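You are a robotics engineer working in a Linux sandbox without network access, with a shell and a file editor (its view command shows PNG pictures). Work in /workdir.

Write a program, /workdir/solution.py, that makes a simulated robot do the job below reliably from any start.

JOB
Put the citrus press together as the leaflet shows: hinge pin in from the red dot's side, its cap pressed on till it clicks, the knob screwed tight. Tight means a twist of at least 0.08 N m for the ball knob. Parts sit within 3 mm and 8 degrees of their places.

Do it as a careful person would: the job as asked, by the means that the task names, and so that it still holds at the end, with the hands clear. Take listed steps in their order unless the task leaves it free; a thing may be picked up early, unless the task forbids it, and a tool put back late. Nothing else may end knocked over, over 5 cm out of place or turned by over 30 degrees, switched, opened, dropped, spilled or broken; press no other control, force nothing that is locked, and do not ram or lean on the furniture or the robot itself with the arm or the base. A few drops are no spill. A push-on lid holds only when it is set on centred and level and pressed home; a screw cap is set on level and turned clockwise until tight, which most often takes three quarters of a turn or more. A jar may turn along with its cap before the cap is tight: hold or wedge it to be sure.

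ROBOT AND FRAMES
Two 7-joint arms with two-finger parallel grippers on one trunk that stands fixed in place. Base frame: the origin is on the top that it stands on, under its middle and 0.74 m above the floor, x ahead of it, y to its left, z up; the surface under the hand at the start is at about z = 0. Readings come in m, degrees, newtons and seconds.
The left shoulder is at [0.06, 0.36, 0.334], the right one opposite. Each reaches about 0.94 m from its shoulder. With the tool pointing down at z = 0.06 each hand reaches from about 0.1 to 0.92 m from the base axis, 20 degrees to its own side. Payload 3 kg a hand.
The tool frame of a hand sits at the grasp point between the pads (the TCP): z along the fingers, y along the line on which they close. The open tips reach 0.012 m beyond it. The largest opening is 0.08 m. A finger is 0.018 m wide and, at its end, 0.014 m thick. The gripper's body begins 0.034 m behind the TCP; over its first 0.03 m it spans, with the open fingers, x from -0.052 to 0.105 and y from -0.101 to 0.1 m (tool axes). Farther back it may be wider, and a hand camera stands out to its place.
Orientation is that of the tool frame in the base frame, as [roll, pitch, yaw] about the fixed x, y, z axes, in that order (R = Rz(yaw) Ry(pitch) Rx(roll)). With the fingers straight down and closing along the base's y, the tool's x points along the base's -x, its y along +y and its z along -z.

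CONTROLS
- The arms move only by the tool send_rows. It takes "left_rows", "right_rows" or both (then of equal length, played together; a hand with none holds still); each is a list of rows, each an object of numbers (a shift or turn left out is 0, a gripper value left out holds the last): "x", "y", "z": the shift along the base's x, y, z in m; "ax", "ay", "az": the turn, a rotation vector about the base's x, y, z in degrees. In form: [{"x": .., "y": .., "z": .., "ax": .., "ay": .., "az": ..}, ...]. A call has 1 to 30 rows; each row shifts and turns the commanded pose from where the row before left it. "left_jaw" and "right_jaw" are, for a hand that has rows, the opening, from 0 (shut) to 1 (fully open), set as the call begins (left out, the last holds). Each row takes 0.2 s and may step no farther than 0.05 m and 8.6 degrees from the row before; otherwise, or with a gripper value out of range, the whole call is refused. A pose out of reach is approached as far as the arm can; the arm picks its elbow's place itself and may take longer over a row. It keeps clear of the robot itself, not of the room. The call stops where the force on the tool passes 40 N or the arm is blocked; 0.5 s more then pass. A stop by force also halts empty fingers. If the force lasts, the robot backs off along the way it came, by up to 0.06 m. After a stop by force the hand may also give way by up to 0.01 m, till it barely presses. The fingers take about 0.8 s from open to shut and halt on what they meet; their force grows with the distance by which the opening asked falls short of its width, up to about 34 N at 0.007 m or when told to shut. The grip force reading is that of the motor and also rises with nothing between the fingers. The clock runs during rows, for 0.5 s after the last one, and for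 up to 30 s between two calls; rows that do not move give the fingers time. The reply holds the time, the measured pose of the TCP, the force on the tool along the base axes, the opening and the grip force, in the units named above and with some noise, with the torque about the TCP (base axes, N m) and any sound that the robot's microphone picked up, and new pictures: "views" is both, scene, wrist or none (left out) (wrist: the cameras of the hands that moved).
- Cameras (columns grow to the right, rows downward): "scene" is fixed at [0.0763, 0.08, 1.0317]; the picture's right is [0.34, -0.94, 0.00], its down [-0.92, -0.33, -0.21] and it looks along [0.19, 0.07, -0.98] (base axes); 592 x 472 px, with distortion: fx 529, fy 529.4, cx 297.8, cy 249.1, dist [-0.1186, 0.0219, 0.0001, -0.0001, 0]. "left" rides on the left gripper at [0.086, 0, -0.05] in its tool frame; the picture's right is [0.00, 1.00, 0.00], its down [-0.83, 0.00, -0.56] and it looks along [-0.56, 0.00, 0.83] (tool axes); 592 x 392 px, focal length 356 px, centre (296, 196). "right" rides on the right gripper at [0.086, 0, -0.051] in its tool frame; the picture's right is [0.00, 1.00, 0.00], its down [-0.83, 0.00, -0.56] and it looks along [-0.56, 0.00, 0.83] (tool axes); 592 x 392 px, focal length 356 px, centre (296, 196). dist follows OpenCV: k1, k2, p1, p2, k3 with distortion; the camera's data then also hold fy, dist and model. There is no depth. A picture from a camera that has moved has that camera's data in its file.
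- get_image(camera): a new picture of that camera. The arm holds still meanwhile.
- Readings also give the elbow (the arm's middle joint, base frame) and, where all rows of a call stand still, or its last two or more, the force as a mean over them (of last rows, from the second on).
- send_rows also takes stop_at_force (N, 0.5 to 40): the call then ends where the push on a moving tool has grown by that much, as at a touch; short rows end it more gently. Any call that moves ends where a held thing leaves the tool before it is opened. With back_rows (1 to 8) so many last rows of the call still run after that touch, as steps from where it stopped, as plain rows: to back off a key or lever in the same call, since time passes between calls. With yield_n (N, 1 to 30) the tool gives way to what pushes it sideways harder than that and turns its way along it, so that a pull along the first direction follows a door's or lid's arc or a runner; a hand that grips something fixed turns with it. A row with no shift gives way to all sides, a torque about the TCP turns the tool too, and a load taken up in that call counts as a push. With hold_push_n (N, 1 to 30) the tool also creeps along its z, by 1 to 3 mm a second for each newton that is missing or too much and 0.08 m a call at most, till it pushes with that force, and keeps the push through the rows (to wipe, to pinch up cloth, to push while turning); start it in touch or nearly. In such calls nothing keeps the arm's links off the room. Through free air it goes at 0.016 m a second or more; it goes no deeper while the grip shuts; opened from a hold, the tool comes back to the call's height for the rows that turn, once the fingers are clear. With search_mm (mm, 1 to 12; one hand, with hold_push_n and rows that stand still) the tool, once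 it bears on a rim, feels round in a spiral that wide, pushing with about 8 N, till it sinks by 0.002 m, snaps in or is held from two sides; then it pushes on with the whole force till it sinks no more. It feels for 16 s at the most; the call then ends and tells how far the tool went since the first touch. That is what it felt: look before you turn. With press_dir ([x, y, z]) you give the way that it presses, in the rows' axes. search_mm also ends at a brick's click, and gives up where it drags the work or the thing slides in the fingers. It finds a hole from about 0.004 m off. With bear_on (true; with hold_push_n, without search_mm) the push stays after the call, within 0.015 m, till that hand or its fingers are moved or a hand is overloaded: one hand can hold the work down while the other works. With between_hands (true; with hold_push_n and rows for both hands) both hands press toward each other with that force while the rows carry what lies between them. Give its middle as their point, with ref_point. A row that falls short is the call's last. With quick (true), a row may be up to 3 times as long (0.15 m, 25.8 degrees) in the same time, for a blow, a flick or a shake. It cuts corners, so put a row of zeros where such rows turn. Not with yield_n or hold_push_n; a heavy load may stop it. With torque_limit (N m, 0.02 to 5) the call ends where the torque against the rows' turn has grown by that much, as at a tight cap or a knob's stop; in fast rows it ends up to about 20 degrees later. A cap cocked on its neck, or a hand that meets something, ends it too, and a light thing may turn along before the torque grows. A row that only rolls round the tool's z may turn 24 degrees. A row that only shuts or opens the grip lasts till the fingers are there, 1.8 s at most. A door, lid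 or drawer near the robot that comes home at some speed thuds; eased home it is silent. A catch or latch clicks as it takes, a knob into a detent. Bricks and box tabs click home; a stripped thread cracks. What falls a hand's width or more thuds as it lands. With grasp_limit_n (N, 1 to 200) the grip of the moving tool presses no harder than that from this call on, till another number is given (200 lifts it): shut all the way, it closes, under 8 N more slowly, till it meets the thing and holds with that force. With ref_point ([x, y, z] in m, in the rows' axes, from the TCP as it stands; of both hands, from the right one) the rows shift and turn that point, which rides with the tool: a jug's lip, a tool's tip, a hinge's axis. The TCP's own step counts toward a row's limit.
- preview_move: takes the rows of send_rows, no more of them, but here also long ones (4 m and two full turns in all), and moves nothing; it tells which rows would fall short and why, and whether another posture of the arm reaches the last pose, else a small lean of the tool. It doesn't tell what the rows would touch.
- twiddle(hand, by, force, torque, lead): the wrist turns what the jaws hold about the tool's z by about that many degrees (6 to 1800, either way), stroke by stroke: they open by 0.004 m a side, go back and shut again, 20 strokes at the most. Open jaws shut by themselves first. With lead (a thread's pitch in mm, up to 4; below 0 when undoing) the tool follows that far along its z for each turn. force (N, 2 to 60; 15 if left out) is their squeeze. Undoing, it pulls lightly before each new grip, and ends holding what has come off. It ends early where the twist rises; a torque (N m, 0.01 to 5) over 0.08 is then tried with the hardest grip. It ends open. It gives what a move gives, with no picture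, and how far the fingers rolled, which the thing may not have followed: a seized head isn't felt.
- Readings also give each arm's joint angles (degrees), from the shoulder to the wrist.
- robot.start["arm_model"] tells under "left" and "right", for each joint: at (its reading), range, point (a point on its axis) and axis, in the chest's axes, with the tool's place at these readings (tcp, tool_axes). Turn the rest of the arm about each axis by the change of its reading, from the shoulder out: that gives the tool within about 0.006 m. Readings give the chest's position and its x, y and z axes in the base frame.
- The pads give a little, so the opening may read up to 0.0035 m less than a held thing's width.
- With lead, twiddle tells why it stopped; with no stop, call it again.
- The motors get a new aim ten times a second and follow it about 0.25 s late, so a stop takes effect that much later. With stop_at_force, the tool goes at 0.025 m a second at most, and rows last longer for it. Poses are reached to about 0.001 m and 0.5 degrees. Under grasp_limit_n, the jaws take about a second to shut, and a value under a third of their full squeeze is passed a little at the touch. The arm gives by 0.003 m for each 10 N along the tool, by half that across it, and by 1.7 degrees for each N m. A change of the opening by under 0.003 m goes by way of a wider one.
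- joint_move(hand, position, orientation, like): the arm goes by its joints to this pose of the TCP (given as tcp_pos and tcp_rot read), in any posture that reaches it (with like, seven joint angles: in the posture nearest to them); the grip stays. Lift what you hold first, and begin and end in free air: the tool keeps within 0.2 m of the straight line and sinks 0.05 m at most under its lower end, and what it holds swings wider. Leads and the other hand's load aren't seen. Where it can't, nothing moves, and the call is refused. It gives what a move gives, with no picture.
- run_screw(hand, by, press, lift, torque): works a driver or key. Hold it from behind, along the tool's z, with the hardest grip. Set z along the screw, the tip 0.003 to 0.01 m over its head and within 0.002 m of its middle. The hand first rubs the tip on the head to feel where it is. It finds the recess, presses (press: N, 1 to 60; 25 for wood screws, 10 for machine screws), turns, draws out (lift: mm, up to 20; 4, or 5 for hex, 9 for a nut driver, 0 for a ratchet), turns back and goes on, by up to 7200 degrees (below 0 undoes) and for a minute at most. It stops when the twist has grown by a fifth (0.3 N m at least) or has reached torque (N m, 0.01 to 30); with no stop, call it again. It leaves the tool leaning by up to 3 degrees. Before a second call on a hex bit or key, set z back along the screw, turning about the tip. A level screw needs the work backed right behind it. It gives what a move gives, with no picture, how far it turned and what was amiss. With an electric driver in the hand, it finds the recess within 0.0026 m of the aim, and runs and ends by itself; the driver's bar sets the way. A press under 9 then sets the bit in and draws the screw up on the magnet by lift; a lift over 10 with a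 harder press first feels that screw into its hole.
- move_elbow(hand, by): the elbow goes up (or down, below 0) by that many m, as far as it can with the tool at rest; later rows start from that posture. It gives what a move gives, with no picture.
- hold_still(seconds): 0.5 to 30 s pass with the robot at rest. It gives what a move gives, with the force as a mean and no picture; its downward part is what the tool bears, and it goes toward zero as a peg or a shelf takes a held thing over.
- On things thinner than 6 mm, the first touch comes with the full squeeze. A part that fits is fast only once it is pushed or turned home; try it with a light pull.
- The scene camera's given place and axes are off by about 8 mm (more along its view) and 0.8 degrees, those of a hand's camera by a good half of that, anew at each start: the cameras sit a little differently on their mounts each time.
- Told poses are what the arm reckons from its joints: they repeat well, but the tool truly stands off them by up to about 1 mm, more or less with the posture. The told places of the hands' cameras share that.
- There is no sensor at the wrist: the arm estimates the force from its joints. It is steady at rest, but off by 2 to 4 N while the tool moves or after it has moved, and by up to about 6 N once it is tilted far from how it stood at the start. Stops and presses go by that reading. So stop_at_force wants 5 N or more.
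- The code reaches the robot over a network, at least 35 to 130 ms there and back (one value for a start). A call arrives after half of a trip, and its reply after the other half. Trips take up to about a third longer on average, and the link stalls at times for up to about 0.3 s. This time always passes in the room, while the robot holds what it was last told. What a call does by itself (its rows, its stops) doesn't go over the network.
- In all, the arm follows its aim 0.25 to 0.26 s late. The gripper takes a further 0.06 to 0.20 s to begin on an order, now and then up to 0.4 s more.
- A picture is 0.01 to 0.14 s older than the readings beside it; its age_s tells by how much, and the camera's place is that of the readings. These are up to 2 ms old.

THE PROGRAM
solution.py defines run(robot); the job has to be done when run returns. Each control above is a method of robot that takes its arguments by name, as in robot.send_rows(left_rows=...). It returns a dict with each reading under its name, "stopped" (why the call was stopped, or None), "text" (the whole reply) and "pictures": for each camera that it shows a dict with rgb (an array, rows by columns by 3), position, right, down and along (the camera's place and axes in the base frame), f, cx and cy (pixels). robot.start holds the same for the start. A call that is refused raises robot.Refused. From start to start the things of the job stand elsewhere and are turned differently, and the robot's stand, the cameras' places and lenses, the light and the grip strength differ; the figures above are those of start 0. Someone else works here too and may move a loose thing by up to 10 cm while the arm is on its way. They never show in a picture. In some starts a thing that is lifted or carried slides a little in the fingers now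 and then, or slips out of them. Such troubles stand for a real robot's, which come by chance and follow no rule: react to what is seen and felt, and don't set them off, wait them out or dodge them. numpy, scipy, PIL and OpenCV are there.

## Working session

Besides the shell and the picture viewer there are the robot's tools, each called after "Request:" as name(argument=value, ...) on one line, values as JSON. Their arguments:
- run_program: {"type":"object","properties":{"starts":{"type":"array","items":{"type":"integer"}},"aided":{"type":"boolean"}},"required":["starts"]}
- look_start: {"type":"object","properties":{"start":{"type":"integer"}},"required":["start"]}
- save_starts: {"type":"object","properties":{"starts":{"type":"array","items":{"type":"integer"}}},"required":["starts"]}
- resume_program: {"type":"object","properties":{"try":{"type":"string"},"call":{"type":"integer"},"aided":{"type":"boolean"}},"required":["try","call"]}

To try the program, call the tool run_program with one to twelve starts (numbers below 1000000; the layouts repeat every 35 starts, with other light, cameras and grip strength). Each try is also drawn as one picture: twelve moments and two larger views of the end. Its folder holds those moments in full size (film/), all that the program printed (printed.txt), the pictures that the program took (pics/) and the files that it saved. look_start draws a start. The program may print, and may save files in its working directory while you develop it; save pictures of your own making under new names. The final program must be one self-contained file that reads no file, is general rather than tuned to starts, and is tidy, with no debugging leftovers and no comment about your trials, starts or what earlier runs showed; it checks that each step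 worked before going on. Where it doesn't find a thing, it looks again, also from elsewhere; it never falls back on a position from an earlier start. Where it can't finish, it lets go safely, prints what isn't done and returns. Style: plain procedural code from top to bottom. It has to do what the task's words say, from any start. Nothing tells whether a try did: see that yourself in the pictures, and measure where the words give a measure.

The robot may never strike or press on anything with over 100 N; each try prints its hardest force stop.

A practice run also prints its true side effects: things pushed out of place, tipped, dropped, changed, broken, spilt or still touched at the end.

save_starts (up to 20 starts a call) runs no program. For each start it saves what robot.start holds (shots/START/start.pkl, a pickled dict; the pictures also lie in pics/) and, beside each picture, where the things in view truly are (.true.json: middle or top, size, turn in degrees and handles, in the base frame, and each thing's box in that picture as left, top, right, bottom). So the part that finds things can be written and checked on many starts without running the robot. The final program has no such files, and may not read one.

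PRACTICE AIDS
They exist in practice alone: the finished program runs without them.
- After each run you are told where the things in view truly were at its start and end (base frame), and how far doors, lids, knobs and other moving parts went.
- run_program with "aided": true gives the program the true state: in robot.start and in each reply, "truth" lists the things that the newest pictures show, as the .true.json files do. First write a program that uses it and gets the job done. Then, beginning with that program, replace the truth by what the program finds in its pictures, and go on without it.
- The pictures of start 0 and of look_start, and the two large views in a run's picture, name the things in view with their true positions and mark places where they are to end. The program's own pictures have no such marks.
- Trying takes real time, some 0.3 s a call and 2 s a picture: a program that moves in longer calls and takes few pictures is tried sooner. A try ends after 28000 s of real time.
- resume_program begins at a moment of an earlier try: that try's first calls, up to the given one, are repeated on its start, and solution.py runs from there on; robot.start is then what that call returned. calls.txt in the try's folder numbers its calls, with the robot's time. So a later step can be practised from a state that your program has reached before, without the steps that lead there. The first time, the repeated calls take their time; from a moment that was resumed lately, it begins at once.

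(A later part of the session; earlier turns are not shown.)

```bash
cd /workdir/dev && cat lg.py ov.py && python3 lg.py 041_start27 180 320 | cut -c1-260
```

```text
"""lg.py RUN first last [-r]: compact log between call numbers"""
import sys,re,glob
d=glob.glob('/workdir/runs/'+sys.argv[1]+'*')[0] if '_' not in sys.argv[1] else '/workdir/runs/'+sys.argv[1]
a,b=int(sys.argv[2]),int(sys.argv[3]);n=0
for l in open(d+'/log.txt'):
    m=re.match(r'#(\d+)',l)
    if m: n=int(m.group(1))
    if not a<=n<=b: continue
    if 'recognise' in l and '-r' not in sys.argv: continue
    l=re.sub(r"'(left|right)_rows': ","",l);l=l.replace('2 rows sum [0.0, 0.0, 0.0, 0.0, 0.0, 0.0]','still').replace("'",'').replace(' rows sum ','r')
    l=re.sub(r'(?<=\d)\.0(?=[\],])','',l).replace(', ',' ').replace('-0 ','0 ').replace('views: wrist','pic').replace('grasp_limit_n: 200 ','')
    l=re.sub(r'^(#\d+ \d+s) \S*?([a-z_]+/[a-z_]+) ',r'\1 \2 ',l)
    if 'like:' in l and 'REFUSED' not in l: l=re.sub(r'\{like: \[[^\]]*\]\} ','',l);l=re.sub(r'gap \S+ F \[[^\]]*\] ','',l)
    print(l.rstrip()[:330])
"""ov.py RUN: overview of a run's log"""
import sys,re
for d in sys.argv[1:]:
  print('--',d)
  for l in open('/workdir/runs/%s/log.txt'%d):
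    if re.match(r'==|PRINT|REFUSED|  >> (plan|shows|press|squeeze|inspect)',l) and 'None cpu' not in l: print(l.rstrip()[:170])
#180 385s fetch/look l {still pic} -> [423.5 541 167.5] gap 35.6 F [-2 2.1 -0.2]
   FIT71 locate {lever: [1.06 0.36 0 0 0 0.02] slack: [0.11 0 -0.19 0 0 0]} {lever: 0.74 points: 212.83}
#181 387s fetch/move l {4r[-48.2 0.8 -60.9 0 0 0.1]} -> [375.6 541.8 106.4] gap 35.6 F [-0.6 0.9 0.6]
#182 388s fetch/look l {still pic} -> [375.8 541.7 106.8] gap 35.6 F [-0.6 1 0.5]
   FIT72 locate {lever: [-0.03 -0.61 0 0 0 -0.06] slack: [0.07 0 -0.12 0.01 0 0]} {lever: 0.73 points: 196.31}
#183 389s fetch/move l {2r[0.6 -0.3 -29.7 0.1 0 -0.1]} -> [376.3 540.9 77.6] gap 35.6 F [-1.7 1.1 0.5]
#184 391s fetch/feel l {7r[0 0.1 -25.2 0 0 0] stop_at_force: 10} -> [376.7 540.9 52.3] gap 35.6 F [-1.6 0.9 0.3]
#185 393s fetch/jaws l {still left_jaw: 0.0} -> [377.2 541 53.1] gap 15.7 F [-0.7 0.8 3.6]
#186 394s fetch/move l {2r[-0.1 0 9.9 -0.1 0 0]} -> [376.3 541.5 62.7] gap 15.7 F [-1.3 -0.3 -2]
#187 395s fetch/move l {2r[0 -0.1 44.8 0 0.1 0]} -> [376 540.8 106.2] gap 15.7 F [-1.4 0.3 -2.2]
#188 396s look_at_load/look l {still pic} -> [376.3 541 107] gap 15.7 F [-1.5 0.1 -2.2]
   FIT73 check_grip {lever: [0 0 0.01 0 -0.12 0]} {lever: 0.29 points: 70.18}
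   FIT74 check_grip {lever: [-0.68 0.08 1.39 -0.05 -2.04 0.13]} {lever: 0.45 points: 106.84}
   FIT75 check_grip {lever: [-0.71 0.06 0.32 -0.06 -2.91 0.15]} {lever: 0.47 points: 108.87}
#189 398s swing/hop l -> [407.5 574.5 261.2] J [-14 -14 -10 144 -25 61 -14]
#190 399s swing/hop l -> [385.4 593.1 407.8] J [-9 -36 -15 144 -36 67 -15]  heard: thud
#191 400s swing/hop l -> [386.5 591.6 406.7] J [-9 -36 -15 144 -36 67 -15] stopped (left hand): the held thing left the tool; the commanded pose is now the measured one stopped (left hand): the held thing left the tool; the commanded pose is now the measured o
PRINT Trying again since the left arm was stopped: stopped (left hand): the held thing left the tool; the commanded pose is now the measured one.
#192 401s regain_free_air/jaws l {still left_jaw: 0.0} -> [386.3 591.8 406.6] gap 0.0 F [-0.1 1.3 -0.2]
== advance lever checkpoint 192
#193 403s swing/hop l -> [461.6 350.1 410.9] J [24 -6 -22 111 -1 108 3]
#194 404s look_down/look l {still pic} -> [461.5 351 410.2] gap 0.0 F [-1.4 1 0]
#195 406s swing/hop l -> [420.8 315.6 344.6] J [-5 -19 8 134 9 87 -6]
#196 408s swing/hop l -> [368 351.2 234.7] J [-34 -31 37 157 19 66 -15]
#197 409s look_at_stand/look l {still pic} -> [368 351 234.8] gap 0.0 F [-0.9 1 -0.3]
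   FIT76 check_stand {stand: [0.73 1.13 0 0 0 0.2] funnel: [0.15 0.19 -0.02 -0.01 0.03 0.19] reamer: [-0.21 -0.28 0 0 0 0] lever: [-0.14 0.07 0.01 0 0 0.11]} {stand: 0.82 cup: 0 funnel: 0.87 reamer: 0.46 lever: 0.17 points: 490.24}
#198 411s swing/hop l -> [362.6 339.5 252.5] J [5 -29 7 158 -12 66 -28]
#199 413s swing/hop l -> [381.6 319.2 232.6] J [42 -26 -21 159 -41 66 -42]
#200 414s look_at_stand/look l {still pic} -> [381.4 319.3 232.6] gap 0.0 F [-0.2 1 1]
   FIT77 check_stand {stand: [-0.33 -0.79 0 0 0 0.05] funnel: [0.2 -0.14 0 0.02 0.03 -0.25] reamer: [-0.61 0.13 0 -0.01 0 0] lever: [0.04 1.35 0.03 -0.05 -0.03 0.12]} {stand: 0.8 cup: 0 funnel: 0.84 reamer: 0.41 lever: 0.15 points: 559.08}
#201 417s swing/hop l -> [345.3 350.3 246.5] J [7 -30 1 159 -9 69 -16]
#202 418s swing/hop l -> [343.4 355.4 247.6] J [-27 -32 22 159 21 72 11]
#203 420s swing/hop l -> [380.3 381.2 232.6] J [-60 -34 42 159 51 74 37]
#204 421s look_at_stand/look l {still pic} -> [380.3 381.2 232.5] gap 0.0 F [-0.8 0 0.6]
   FIT78 check_stand {stand: [0.47 -0.09 0 0 0 -0.05] funnel: [0.21 -0.28 0.01 0.03 0.01 -0.15] reamer: [0.54 0.33 0.01 0 0 0] lever: [0.15 0.51 0.01 -0.03 -0.02 -0.04]} {stand: 0.75 cup: 0 funnel: 0.82 reamer: 0.38 lever: 0.14 points: 573.57}
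#205 425s swing/hop l -> [393 378.4 234.7] J [-30 -27 22 158 26 58 -71]
#206 428s swing/hop l -> [434.7 349.7 226.7] J [-1 -21 3 158 1 43 -180]
#207 430s look_at_stand/look l {still pic} -> [434.6 349.7 226.6] gap 0.0 F [-1.5 0.7 0.2]
   FIT79 check_stand {stand: [-0.44 -0.35 0 0 0 0.04] cup: [-0.12 0.07 0 0 0 -0] funnel: [0.12 -0.03 0 0.02 0.02 -0.54] reamer: [-0.16 -0.05 0 0 0 -0] lever: [-0.41 1.61 -0.08 -0.34 -0.09 0.15]} {stand: 0.68 cup: 0.5 funnel: 0.87 reamer: 0.62 lever: 0.31 point
   FIT80 find_askew {lever: [0.71 6.24 15.77 14.34 1.07 -0.29]} {lever: 0.16 points: 216.26}
   FIT81 find_askew {lever: [-0.44 5.89 2.45 -0.13 0.45 0.15]} {lever: 0.17 points: 222.05}
   FIT82 find_askew {lever: [0.33 1.55 0.14 -0.7 -0.2 0.26]} {lever: 0.18 points: 240.07}
  >> inspect lever False False cpu 5
#208 436s swing/hop l -> [424.2 134.8 304.9] J [15 -13 11 135 15 69 -66]
#209 440s swing/hop l -> [262.1 -59.5 410.4] J [26 -6 25 113 28 95 47]
#210 441s look_down/look l {still pic} -> [261.7 -59.5 410.3] gap 0.0 F [-1.2 1.3 -0.4]
#211 444s swing/hop l -> [525.2 224.4 413.7] J [-7 -5 15 111 19 89 32]
#212 446s swing/hop l -> [495.9 622.2 425] J [-43 -5 8 110 9 83 16]
#213 448s swing/hop l -> [170.2 883 443] J [-76 -5 -2 108 0 77 -0]
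#214 450s swing/hop r -> [483.4 -388.8 431.2] J [-7 -14 0 117 6 93 11]
#215 452s swing/hop r -> [421.5 -169.9 410.1] J [20 -6 1 113 12 106 21]
#216 454s look_down/look r {still pic} -> [421.7 -170.4 410.1] gap 80.0 F [1 0.8 -0.2]
#217 457s swing/hop r -> [483 -389.6 430.3] J [-7 -14 0 117 6 93 11]
#218 458s swing/hop r -> [419.2 -611.8 466.1] J [-34 -22 -1 122 0 80 0]
#219 461s swing/hop l -> [409.1 702.1 425.5] J [-36 -7 -10 111 3 86 7]
#220 463s swing/hop l -> [494.1 440.2 413.9] J [3 -8 -15 113 5 96 14]
#221 466s swing/hop l -> [422 200.4 409.9] J [42 -9 -22 115 8 105 21]
#222 467s look_down/look l {still pic} -> [421.9 200.4 410] gap 0.0 F [-0.2 2 0.6]
#223 470s swing/hop l -> [261.2 230.4 410.5] J [19 -37 2 140 13 109 21]
#224 471s look_down/look l {still pic} -> [261.3 230.4 410.4] gap 0.0 F [-1.4 0.5 -0.6]
#225 474s swing/hop l -> [351.9 560.4 409.9] J [-21 -17 -4 124 -15 104 -24]
#226 475s look_down/look l {still pic} -> [351.8 560.8 409.9] gap 0.0 F [-1.1 1 0.5]
#227 478s swing/hop l -> [348.1 299.8 405.3] J [13 -29 -4 134 3 102 10]
#228 480s swing/hop l -> [181.7 130.1 410.4] J [48 -41 -4 144 21 100 45]
#229 481s look_down/look l {still pic} -> [182 130.3 410.3] gap 0.0 F [-0.2 2.1 -0.3]
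#230 484s swing/hop l -> [303.1 274 394.6] J [13 -39 0 143 7 99 14]
#231 486s swing/hop l -> [308 463.9 394.9] J [-20 -37 3 142 -7 98 -17]
#232 488s swing/hop l -> [191.7 619.6 410.4] J [-52 -35 5 141 -22 98 -47]
#233 489s look_down/look l {still pic} -> [191.8 619.5 410.2] gap 0.0 F [-0.7 0.7 0.5]
#234 491s swing/hop l -> [348.5 581.4 412.5] J [-58 -17 29 123 -15 103 -28]
#235 493s swing/hop l -> [481.8 479.4 410.4] J [-67 1 55 104 -8 108 -12]
#236 494s look_down/look l {still pic} -> [481.8 479.4 410.4] gap 0.0 F [-0.7 1.8 -0.4]
#237 496s swing/hop l -> [481.7 565.9 410.2] J [-59 6 40 99 -14 109 -18]
#238 497s look_down/look l {still pic} -> [481.8 565.8 410.1] gap 0.0 F [-1.6 0.3 0]
#239 501s swing/hop l -> [498 277 720.4] J [-38 -10 55 70 -25 115 -17]
#240 503s swing/hop l -> [531.2 175.1 575.7] J [-19 3 43 78 -4 111 8]
#241 505s swing/hop l -> [481.9 20.5 410.1] J [30 16 2 85 17 108 33]
#242 507s look_down/look l {still pic} -> [481 20.3 410.2] gap 0.0 F [-0.3 1.2 -1.1]
#243 511s swing/hop l -> [378.4 -42.9 637] J [22 8 17 67 35 119 35]
#244 513s swing/hop l -> [595.5 369.6 558.7] J [-1 0 -5 85 14 98 16]
#245 516s swing/hop l -> [373.1 799.5 513.7] J [-60 -8 7 103 -7 79 -3]
#246 518s swing/hop l -> [171 883.6 443] J [-70 -5 -8 108 -1 77 0]
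#247 520s swing/hop r -> [377 -336.2 435.4] J [2 -35 -2 135 8 94 18]
#248 522s swing/hop r -> [191.1 -199.6 410] J [37 -47 -4 147 16 108 36]
#249 523s look_down/look r {still pic} -> [191.3 -199.6 410.1] gap 80.0 F [0.6 0.9 -2.4]
#250 525s swing/hop l -> [171.6 883.4 443] J [-70 -5 -8 108 -1 77 0]
#251 527s swing/hop r -> [371.8 -420 410.6] J [-13 -20 4 127 -4 107 -9]
#252 528s look_down/look r {still pic} -> [371.6 -419.7 410.5] gap 80.0 F [2 0.6 -0.8]
PRINT Trying again since the lever cannot be found.
== advance lever checkpoint 252
#253 531s swing/hop r -> [419.3 -611.8 465.3] J [-34 -22 -1 122 0 80 0]
#254 533s swing/hop l -> [428.9 650.2 417.4] J [-23 -6 -14 110 -1 93 2]
#255 535s swing/hop l -> [461.6 349.5 410.2] J [24 -6 -21 111 -1 108 3]
#256 536s look_down/look l {still pic} -> [461.7 350 410.1] gap 0.0 F [-1.9 1.7 -0.5]
#257 538s swing/hop l -> [420.2 314.5 344] J [-5 -19 7 134 10 87 -6]
#258 540s swing/hop l -> [367.4 350.3 235.3] J [-34 -32 37 157 19 66 -14]
#259 541s look_at_stand/look l {still pic} -> [367.7 350.1 234.9] gap 0.0 F [-0.4 0.6 0.3]
   FIT83 check_stand {stand: [0.07 1.02 0 0 0 -0.03] funnel: [0.12 0.13 -0.02 -0.01 0.02 0.16] reamer: [-0.23 -0.17 0 0 0 -0] lever: [-0.08 0.06 0.02 0 0.09 -0.19]} {stand: 0.82 cup: 0 funnel: 0.85 reamer: 0.5 lever: 0.17 points: 490.69}
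#260 543s swing/hop l -> [362.2 338.7 252.9] J [5 -29 7 158 -12 66 -28]
#261 545s swing/hop l -> [380.6 319 233.1] J [42 -26 -21 159 -41 66 -43]
#262 546s look_at_stand/look l {still pic} -> [380.8 318.9 232.9] gap 0.0 F [0.3 1.6 -0.6]
   FIT84 check_stand {stand: [-0.44 -0.65 0 0 0 0.22] funnel: [0.25 -0.23 0 0.03 0.03 -0.27] reamer: [-0.66 0.12 0 -0.01 0 -0] lever: [0.07 1.38 0.08 -0.07 -0.1 0.1]} {stand: 0.82 cup: 0 funnel: 0.86 reamer: 0.48 lever: 0.16 points: 578.45}
#263 548s swing/hop l -> [344.3 349.5 246.2] J [7 -30 1 159 -9 69 -16]
#264 550s swing/hop l -> [342.7 355.6 247.9] J [-27 -32 22 159 21 72 10]
#265 552s swing/hop l -> [380.2 381.1 232.7] J [-60 -34 42 159 52 74 37]
#266 553s look_at_stand/look l {still pic} -> [380 380.7 232.7] gap 0.0 F [0.4 1 0]
   FIT85 check_stand {stand: [0.17 0.3 0 0 0 -0.19] funnel: [0.16 -0.14 0.01 0.03 0 -0.12] reamer: [0.49 0.47 0.01 0 0 0] lever: [0.08 0.51 -0.01 -0.05 0.04 -0.25]} {stand: 0.75 cup: 0 funnel: 0.8 reamer: 0.44 lever: 0.11 points: 556.04}
#267 557s swing/hop l -> [393 378.6 235] J [-30 -27 22 158 26 58 -71]
#268 560s swing/hop l -> [434.9 349.8 226.6] J [-1 -21 3 158 1 43 -179]
#269 561s look_at_stand/look l {still pic} -> [434.8 349.9 226.6] gap 0.0 F [-0.2 1.2 0.5]
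   FIT86 check_stand {stand: [-0.19 -0.57 0 0 0 -0.03] cup: [-0.17 0.04 0 0 0 -0] funnel: [0.13 -0.02 0 0.02 0.01 -0.46] reamer: [-0.18 -0.05 0 0 0 -0] lever: [-0.39 1.6 -0.09 -0.33 -0.07 0.03]} {stand: 0.67 cup: 0.5 funnel: 0.87 reamer: 0.6 lever: 0.34 points
   FIT87 find_askew {lever: [1.11 6.21 16.1 14.3 1.36 0.09]} {lever: 0.16 points: 214.83}
   FIT88 find_askew {lever: [-0.05 3.78 0.93 -0.59 -0.13 0.02]} {lever: 0.16 points: 215.6}
   FIT89 find_askew {lever: [0.55 1.46 0.51 -0.7 -0.89 0.12]} {lever: 0.16 points: 221.39}
  >> inspect lever False False cpu 4
#270 568s swing/hop l -> [424.4 134.5 305.2] J [15 -13 12 136 15 68 -66]
#271 571s swing/hop l -> [261.5 -59.9 410.5] J [26 -6 26 113 28 94 48]
#272 572s look_down/look l {still pic} -> [261.7 -59.8 410.5] gap 0.0 F [-2.1 1.5 -0.7]
#273 576s swing/hop l -> [524.7 222.3 413.8] J [-6 -5 14 111 19 89 32]
#274 578s swing/hop l -> [495.4 621.2 424.7] J [-39 -5 5 110 9 83 16]
#275 581s swing/hop l -> [172.6 883.1 442.8] J [-76 -5 -2 108 0 77 0]
#276 582s swing/hop r -> [483.3 -387.5 431.1] J [-7 -14 0 117 6 93 11]
#277 585s swing/hop r -> [421.4 -170.7 410.2] J [19 -6 2 113 12 105 21]
#278 586s look_down/look r {still pic} -> [421.6 -169.7 410.3] gap 80.0 F [1.7 1.9 0.1]
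#279 590s swing/hop r -> [483.6 -388.5 430.9] J [-8 -14 1 117 6 92 11]
#280 592s swing/hop r -> [419.3 -611.3 465.3] J [-34 -22 -1 122 0 80 0]
#281 595s swing/hop l -> [409.5 701.9 424.7] J [-36 -7 -9 111 3 86 7]
#282 597s swing/hop l -> [495 439.6 414.4] J [2 -8 -15 112 6 96 14]
#283 599s swing/hop l -> [420.7 199.6 409.6] J [42 -9 -22 115 8 106 21]
#284 600s look_down/look l {still pic} -> [421.3 200.2 409.9] gap 0.0 F [-0.6 1 0]
#285 603s swing/hop l -> [261.2 230.3 410.2] J [19 -37 2 140 13 109 21]
#286 604s look_down/look l {still pic} -> [261.5 230.2 410.2] gap 0.0 F [0.1 0.5 -1]
#287 607s swing/hop l -> [351 560.4 409.8] J [-20 -17 -5 124 -15 104 -24]
#288 608s look_down/look l {still pic} -> [351.5 559.8 409.8] gap 0.0 F [-1.1 0.8 -0.5]
#289 611s swing/hop l -> [348.1 298.6 404.8] J [13 -29 -4 134 3 102 10]
#290 613s swing/hop l -> [181.4 130.3 410] J [48 -41 -4 144 21 100 45]
#291 614s look_down/look l {still pic} -> [181.5 130.4 409.9] gap 0.0 F [-0.4 0.7 -0.1]
#292 616s swing/hop l -> [303.3 273.8 393.5] J [13 -39 0 143 7 99 13]
#293 618s swing/hop l -> [307.4 464.1 394.2] J [-20 -37 3 142 -7 98 -17]
#294 620s swing/hop l -> [191.1 620.3 410.1] J [-53 -35 6 141 -22 98 -47]
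#295 621s look_down/look l {still pic} -> [191.4 620 410] gap 0.0 F [-0.7 0.3 0.3]
#296 623s swing/hop l -> [348.8 581.7 412.4] J [-58 -17 29 123 -15 103 -29]
#297 624s swing/hop l -> [481.6 479.2 409.9] J [-72 1 60 105 -8 108 -12]
#298 625s look_down/look l {still pic} -> [481.3 479.5 409.9] gap 0.0 F [-1.9 1.1 -0.1]
#299 628s swing/hop l -> [481.3 566.4 410.4] J [-60 6 41 99 -14 108 -18]
#300 629s look_down/look l {still pic} -> [481.4 566.1 410.3] gap 0.0 F [-1.5 0.6 -0.2]
== advance lever checkpoint 300
#301 632s swing/hop l -> [485.4 450.3 408.3] J [-40 0 32 105 -8 109 -8]
#302 635s swing/hop l -> [461.2 350.5 410.2] J [23 -6 -21 111 -1 108 3]
#303 636s look_down/look l {still pic} -> [461.2 350.5 410.1] gap 0.0 F [-1.2 2 0.2]
#304 639s swing/hop l -> [483.7 446.8 410.2] J [-8 0 0 106 -7 108 -8]
#305 641s swing/hop l -> [481.4 555.6 409.6] J [-43 4 24 100 -12 108 -18]
#306 642s look_down/look l {still pic} -> [481.4 555.2 409.6] gap 0.0 F [-1.3 0.8 -1.6]
  >> plan_slide [lever pin cap knob] None cpu 8
  >> plan_next lever left mounts=True cost=6.9 tilt=30 cpu 0
#307 653s swing/hop l -> [483.5 556.8 167.5] J [-9 13 -9 127 -20 65 -30]
#308 654s fetch/jaws l {still left_jaw: 0.45} -> [483.4 556.9 167.6] gap 36.0 F [-1.2 0.5 0]
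#309 656s fetch/look l {still pic} -> [483.4 556.9 167.6] gap 36.0 F [-1.4 0.5 -0.1]
   FIT90 locate {lever: [1.7 -3.97 0 0 0 -0.03] slack: [0.04 0 -0.09 0 0 -0]} {lever: 0.49 points: 139.83}
#310 657s fetch/move l {4r[-39.7 19.2 -61.1 -0.1 0 0]} -> [443.3 575.7 106.7] gap 36.0 F [-1.7 1 1.8]
#311 658s fetch/look l {still pic} -> [443.3 575.6 106.9] gap 36.0 F [-1.6 1 1.6]
   FIT91 locate {lever: [0.11 -2.72 0 0 0 -0.28] slack: [-0.07 0 0.11 0 0 0]} {lever: 0.44 points: 117.69}
#312 659s fetch/move l {2r[2.7 -0.9 -30.1 -0.1 0.1 -0.3]} -> [446.2 574.6 76.4] gap 36.0 F [-2 0.4 1.5]
#313 661s fetch/feel l {7r[0 0.1 -24.9 0 -0.1 -0.1] stop_at_force: 10} -> [447.1 575.1 67.1] gap 36.0 F [-0.8 0.6 3.2] stopped in row 5 (left hand): the force on the tool changed by as much as was asked; the commanded pose now lies on the rows line as far alon
PRINT Trying again since the fingers met something over the lever.
#314 664s back_out/move l {10r[36.1 -18.5 100.8 0 -0.2 0.1]} -> [482.2 556.1 167.3] gap 36.0 F [-2.1 3.1 -0.8]
== advance lever checkpoint 314
#315 666s swing/hop l -> [461.2 349.4 410.8] J [23 -6 -20 111 -1 108 3]
#316 667s look_down/look l {still pic} -> [461 350.3 410.2] gap 36.0 F [-0.6 1.4 0.6]
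#317 670s swing/hop l -> [483.4 447 409.6] J [-4 0 -4 106 -7 108 -8]
#318 672s swing/hop l -> [481.4 555.3 410.3] J [-45 4 26 100 -13 108 -18]
#319 674s look_down/look l {still pic} -> [481.4 555.3 410.3] gap 36.0 F [-0.7 0.7 -0.7]
  >> plan_slide [lever pin cap knob] None cpu 7
  >> plan_next lever left mounts=True cost=6.9 tilt=30 cpu 0
#320 684s swing/hop l -> [483.3 556.4 167.5] J [-8 13 -10 127 -19 65 -30]
```

View /workdir/runs/041_start27/film.png

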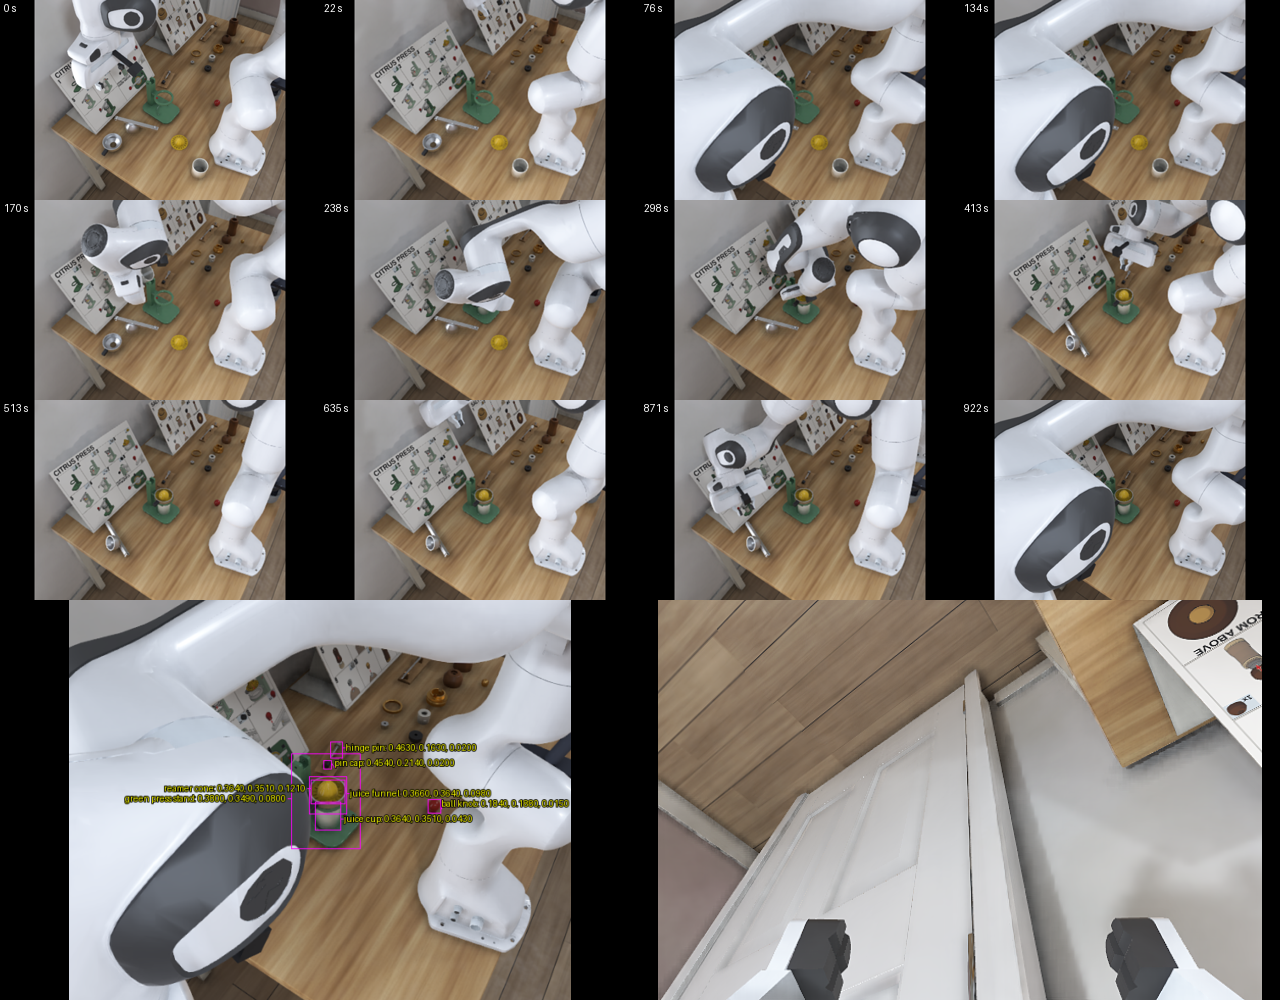

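```bash
cd /workdir/dev && python3 lg.py 041_start28 80 130 -r | cut -c1-220 | grep -v "swing/hop" | head -70; python3 lg.py 041_start28 86 91 | cut -c1-200
```

```text
#80 197s fetch/jaws l {still left_jaw: 0.425} -> [520 449.1 104.3] gap 34.1 F [3.3 0.7 0.1]
#81 198s fetch/look l {still pic} -> [520 449.1 104.3] gap 34.1 F [2.9 0.9 -0.3]
   FIT26 locate {funnel: [0.1 -1.07 0 0 0 -0.11] slack: [0 0 -0.3 0 -0.01 -0]} {funnel: 0.7 points: 470.51}
#82 199s fetch/move l {2r[25.7 -37.1 -19.8 0 -0.1 -0.2]} -> [545.6 411.7 84] gap 34.1 F [1.5 -0.2 0.8]
#83 200s fetch/look l {still pic} -> [545.4 411.7 83.9] gap 34.1 F [1 0.6 0.9]
   FIT27 locate {funnel: [-0.08 -0.15 0 0 0 -0.04] slack: [0 0 0.26 0 -0.01 -0]} {funnel: 0.68 points: 534.09}
#84 201s fetch/move l {2r[-0.2 0.1 -30.2 0 0.1 0]} -> [545.6 411.6 54.1] gap 34.1 F [1 0.4 0.4]
#85 203s fetch/feel l {7r[0 0.1 -25 0 0 0.1] stop_at_force: 10} -> [545.4 412.6 29.4] gap 34.1 F [1.8 0.9 -0.1]
#86 205s fetch/jaws l {still left_jaw: 0.0} -> [545.3 412.5 29.4] gap 13.5 F [1.6 1.1 -0.6]
#87 206s fetch/move l {2r[0 -0.2 9.9 0 0 0]} -> [544.9 412.4 38.6] gap 13.5 F [2.4 -0.5 -1.9]
#88 207s fetch/move l {2r[0.2 -0.1 45.1 0 0.1 0]} -> [546 412.2 84.2] gap 13.5 F [2 -0.3 -1.8]
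#89 208s look_at_load/look l {still pic} -> [545.1 412 84.2] gap 13.5 F [2.9 0.6 -1.6]
   FIT28 check_grip {funnel: [0.32 -0.01 0.05 -0.01 0 -0.06]} {funnel: 0.65 points: 844.77}
   FIT29 check_grip {funnel: [0.32 -0.02 0.05 -0.02 0 -0.06]} {funnel: 0.65 points: 844.45}
   FIT30 check_grip {funnel: [0.32 -0.02 0.05 -0.02 -0.01 -0.06]} {funnel: 0.65 points: 844.45}
PRINT Trying again since the left arm was stopped: stopped (left hand): the held thing left the tool; the commanded pose is now the measured one.
#91 211s regain_free_air/jaws l {still left_jaw: 0.0} -> [448.9 347.8 212.5] gap 0.0 F [2.7 -0.9 -0.7]
== advance funnel checkpoint 91
#94 216s look_down/look l {still pic} -> [480.4 177.5 410.2] gap 0.0 F [2.5 0.7 -0.6]
  >> recognise stand 0.87 [399 178 0 -2] cpu 0
#97 220s look_at_stand/look l {still pic} -> [386.2 178.2 235.6] gap 0.0 F [3.3 0.5 -0.1]
   FIT31 check_stand {stand: [-0.16 0.16 0 0 0 -0.23] cup: [0.5 -0.36 0 0 0 0] funnel: [0.5 -0.18 -0.02 0.01 0.03 0.07]} {stand: 0.75 cup: 0.58 funnel: 0.17 points: 423.61}
#99 224s look_at_stand/look l {still pic} -> [398.4 189.5 235.3] gap 0.0 F [1.7 0.5 -0.7]
   FIT32 check_stand {stand: [-0.16 -0.33 0 0 0 0.15] cup: [0.28 -0.78 0 0 0 0] funnel: [-0.24 -0.52 -0.02 0.04 -0.02 -0.02]} {stand: 0.82 cup: 0.55 funnel: 0.14 points: 394.48}
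#102 230s look_at_stand/look l {still pic} -> [398.5 165.2 235.5] gap 0.0 F [1.8 0.3 0]
   FIT33 check_stand {stand: [0 0.72 0 0 0 0.1] cup: [0.13 -0.31 0 0 0 0] funnel: [-0.06 0.52 -0.02 -0.01 0 0.08]} {stand: 0.87 cup: 0.58 funnel: 0.15 points: 333.17}
#105 237s look_at_stand/look l {still pic} -> [410.9 178.9 235.2] gap 0.0 F [0.2 1.2 0.2]
   FIT34 check_stand {stand: [0.01 -0.69 0 0 0 -0.01] cup: [-0.33 -0.5 0 0 0 -0] funnel: [-0.64 -0.35 -0.02 0.02 -0.04 -0.14]} {stand: 0.81 cup: 0.95 funnel: 0.16 points: 495.74}
   FIT35 find_askew {funnel: [-4.43 -2.18 0.57 -13.96 2.44 -18.85]} {funnel: 0.24 points: 450.93}
   FIT36 find_askew {funnel: [2.71 -4.3 -0.39 -8.1 -16.6 8.93]} {funnel: 0.25 points: 445.22}
   FIT37 find_askew {funnel: [-1.15 -2.4 -3.92 -4.95 1.12 -0.39]} {funnel: 0.22 points: 383.29}
  >> inspect funnel False False cpu 6
#108 248s look_down/look l {still pic} -> [261.7 -59.6 410.5] gap 0.0 F [3.7 2.6 -1.6]
  >> recognise funnel 0.14 [323 -213 0 -90] cpu 0
#114 260s look_down/look r {still pic} -> [421.2 -169.9 410] gap 80.1 F [-1.3 0.6 0.5]
#120 271s look_down/look l {still pic} -> [421.8 200.7 410.5] gap 0.0 F [1.5 0.1 -0.4]
  >> recognise funnel 0.50 [507 300 0 -109] cpu 1
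#123 276s look_down/look l {still pic} -> [482 300 410.5] gap 0.0 F [2.7 0.4 -2]
  >> recognise funnel 0.60 [513 302 0 -113] cpu 1
== advance funnel checkpoint 123
#125 279s look_down/look l {still pic} -> [480.1 177.9 410] gap 0.0 F [1.9 1.5 -1.9]
  >> recognise stand 0.88 [398 177 0 -2] cpu 0
  >> recognise funnel 0.68 [513 302 0 -113] cpu 1
  >> recognise lever 0.53 [190 118 0 -40] cpu 1
  >> recognise reamer 0.75 [236 -85 0 0] cpu 0
  >> recognise knob 0.88 [364 -82 0 -0] cpu 0
  >> recognise pin 0.79 [372 -5 20 -102] cpu 0
  >> recognise cap 0.90 [383 45 20 -101] cpu 0
#127 284s look_down/look l {still pic} -> [271.8 119 410.2] gap 0.0 F [3 1.9 -1.2]
  >> recognise lever 0.80 [190 118 0 -40] cpu 0
  >> plan_slide [funnel] None cpu 3
PRINT Trying again since the hands find no room to mount the funnel.
== advance funnel checkpoint 127
#129 297s look_down/look l {still pic} -> [479.4 177.3 409.8] gap 0.0 F [2.3 0 -1.1]
  >> recognise stand 0.88 [398 177 0 -2] cpu 0
  >> recognise funnel 0.67 [513 302 0 -113] cpu 1
  >> recognise lever 0.52 [190 118 0 -40] cpu 1
  >> recognise reamer 0.75 [236 -85 0 0] cpu 0
  >> recognise knob 0.90 [364 -82 0 -0] cpu 0
  >> recognise pin 0.78 [372 -5 20 -102] cpu 0
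  >> recognise cap 0.92 [383 45 20 -101] cpu 0
#86 205s fetch/jaws l {still left_jaw: 0.0} -> [545.3 412.5 29.4] gap 13.5 F [1.6 1.1 -0.6]
#87 206s fetch/move l {2r[0 -0.2 9.9 0 0 0]} -> [544.9 412.4 38.6] gap 13.5 F [2.4 -0.5 -1.9]
#88 207s fetch/move l {2r[0.2 -0.1 45.1 0 0.1 0]} -> [546 412.2 84.2] gap 13.5 F [2 -0.3 -1.8]
#89 208s look_at_load/look l {still pic} -> [545.1 412 84.2] gap 13.5 F [2.9 0.6 -1.6]
   FIT28 check_grip {funnel: [0.32 -0.01 0.05 -0.01 0 -0.06]} {funnel: 0.65 points: 844.77}
   FIT29 check_grip {funnel: [0.32 -0.02 0.05 -0.02 0 -0.06]} {funnel: 0.65 points: 844.45}
   FIT30 check_grip {funnel: [0.32 -0.02 0.05 -0.02 -0.01 -0.06]} {funnel: 0.65 points: 844.45}
#90 210s swing/hop l -> [448.9 347.8 212.6] J [6 -17 -5 158 2 37 -75] stopped (left hand): the held thing left the tool; the commanded pose is now the measured one stopped (left hand): the held thing 
PRINT Trying again since the left arm was stopped: stopped (left hand): the held thing left the tool; the commanded pose is now the measured one.
#91 211s regain_free_air/jaws l {still left_jaw: 0.0} -> [448.9 347.8 212.5] gap 0.0 F [2.7 -0.9 -0.7]
== advance funnel checkpoint 91
```

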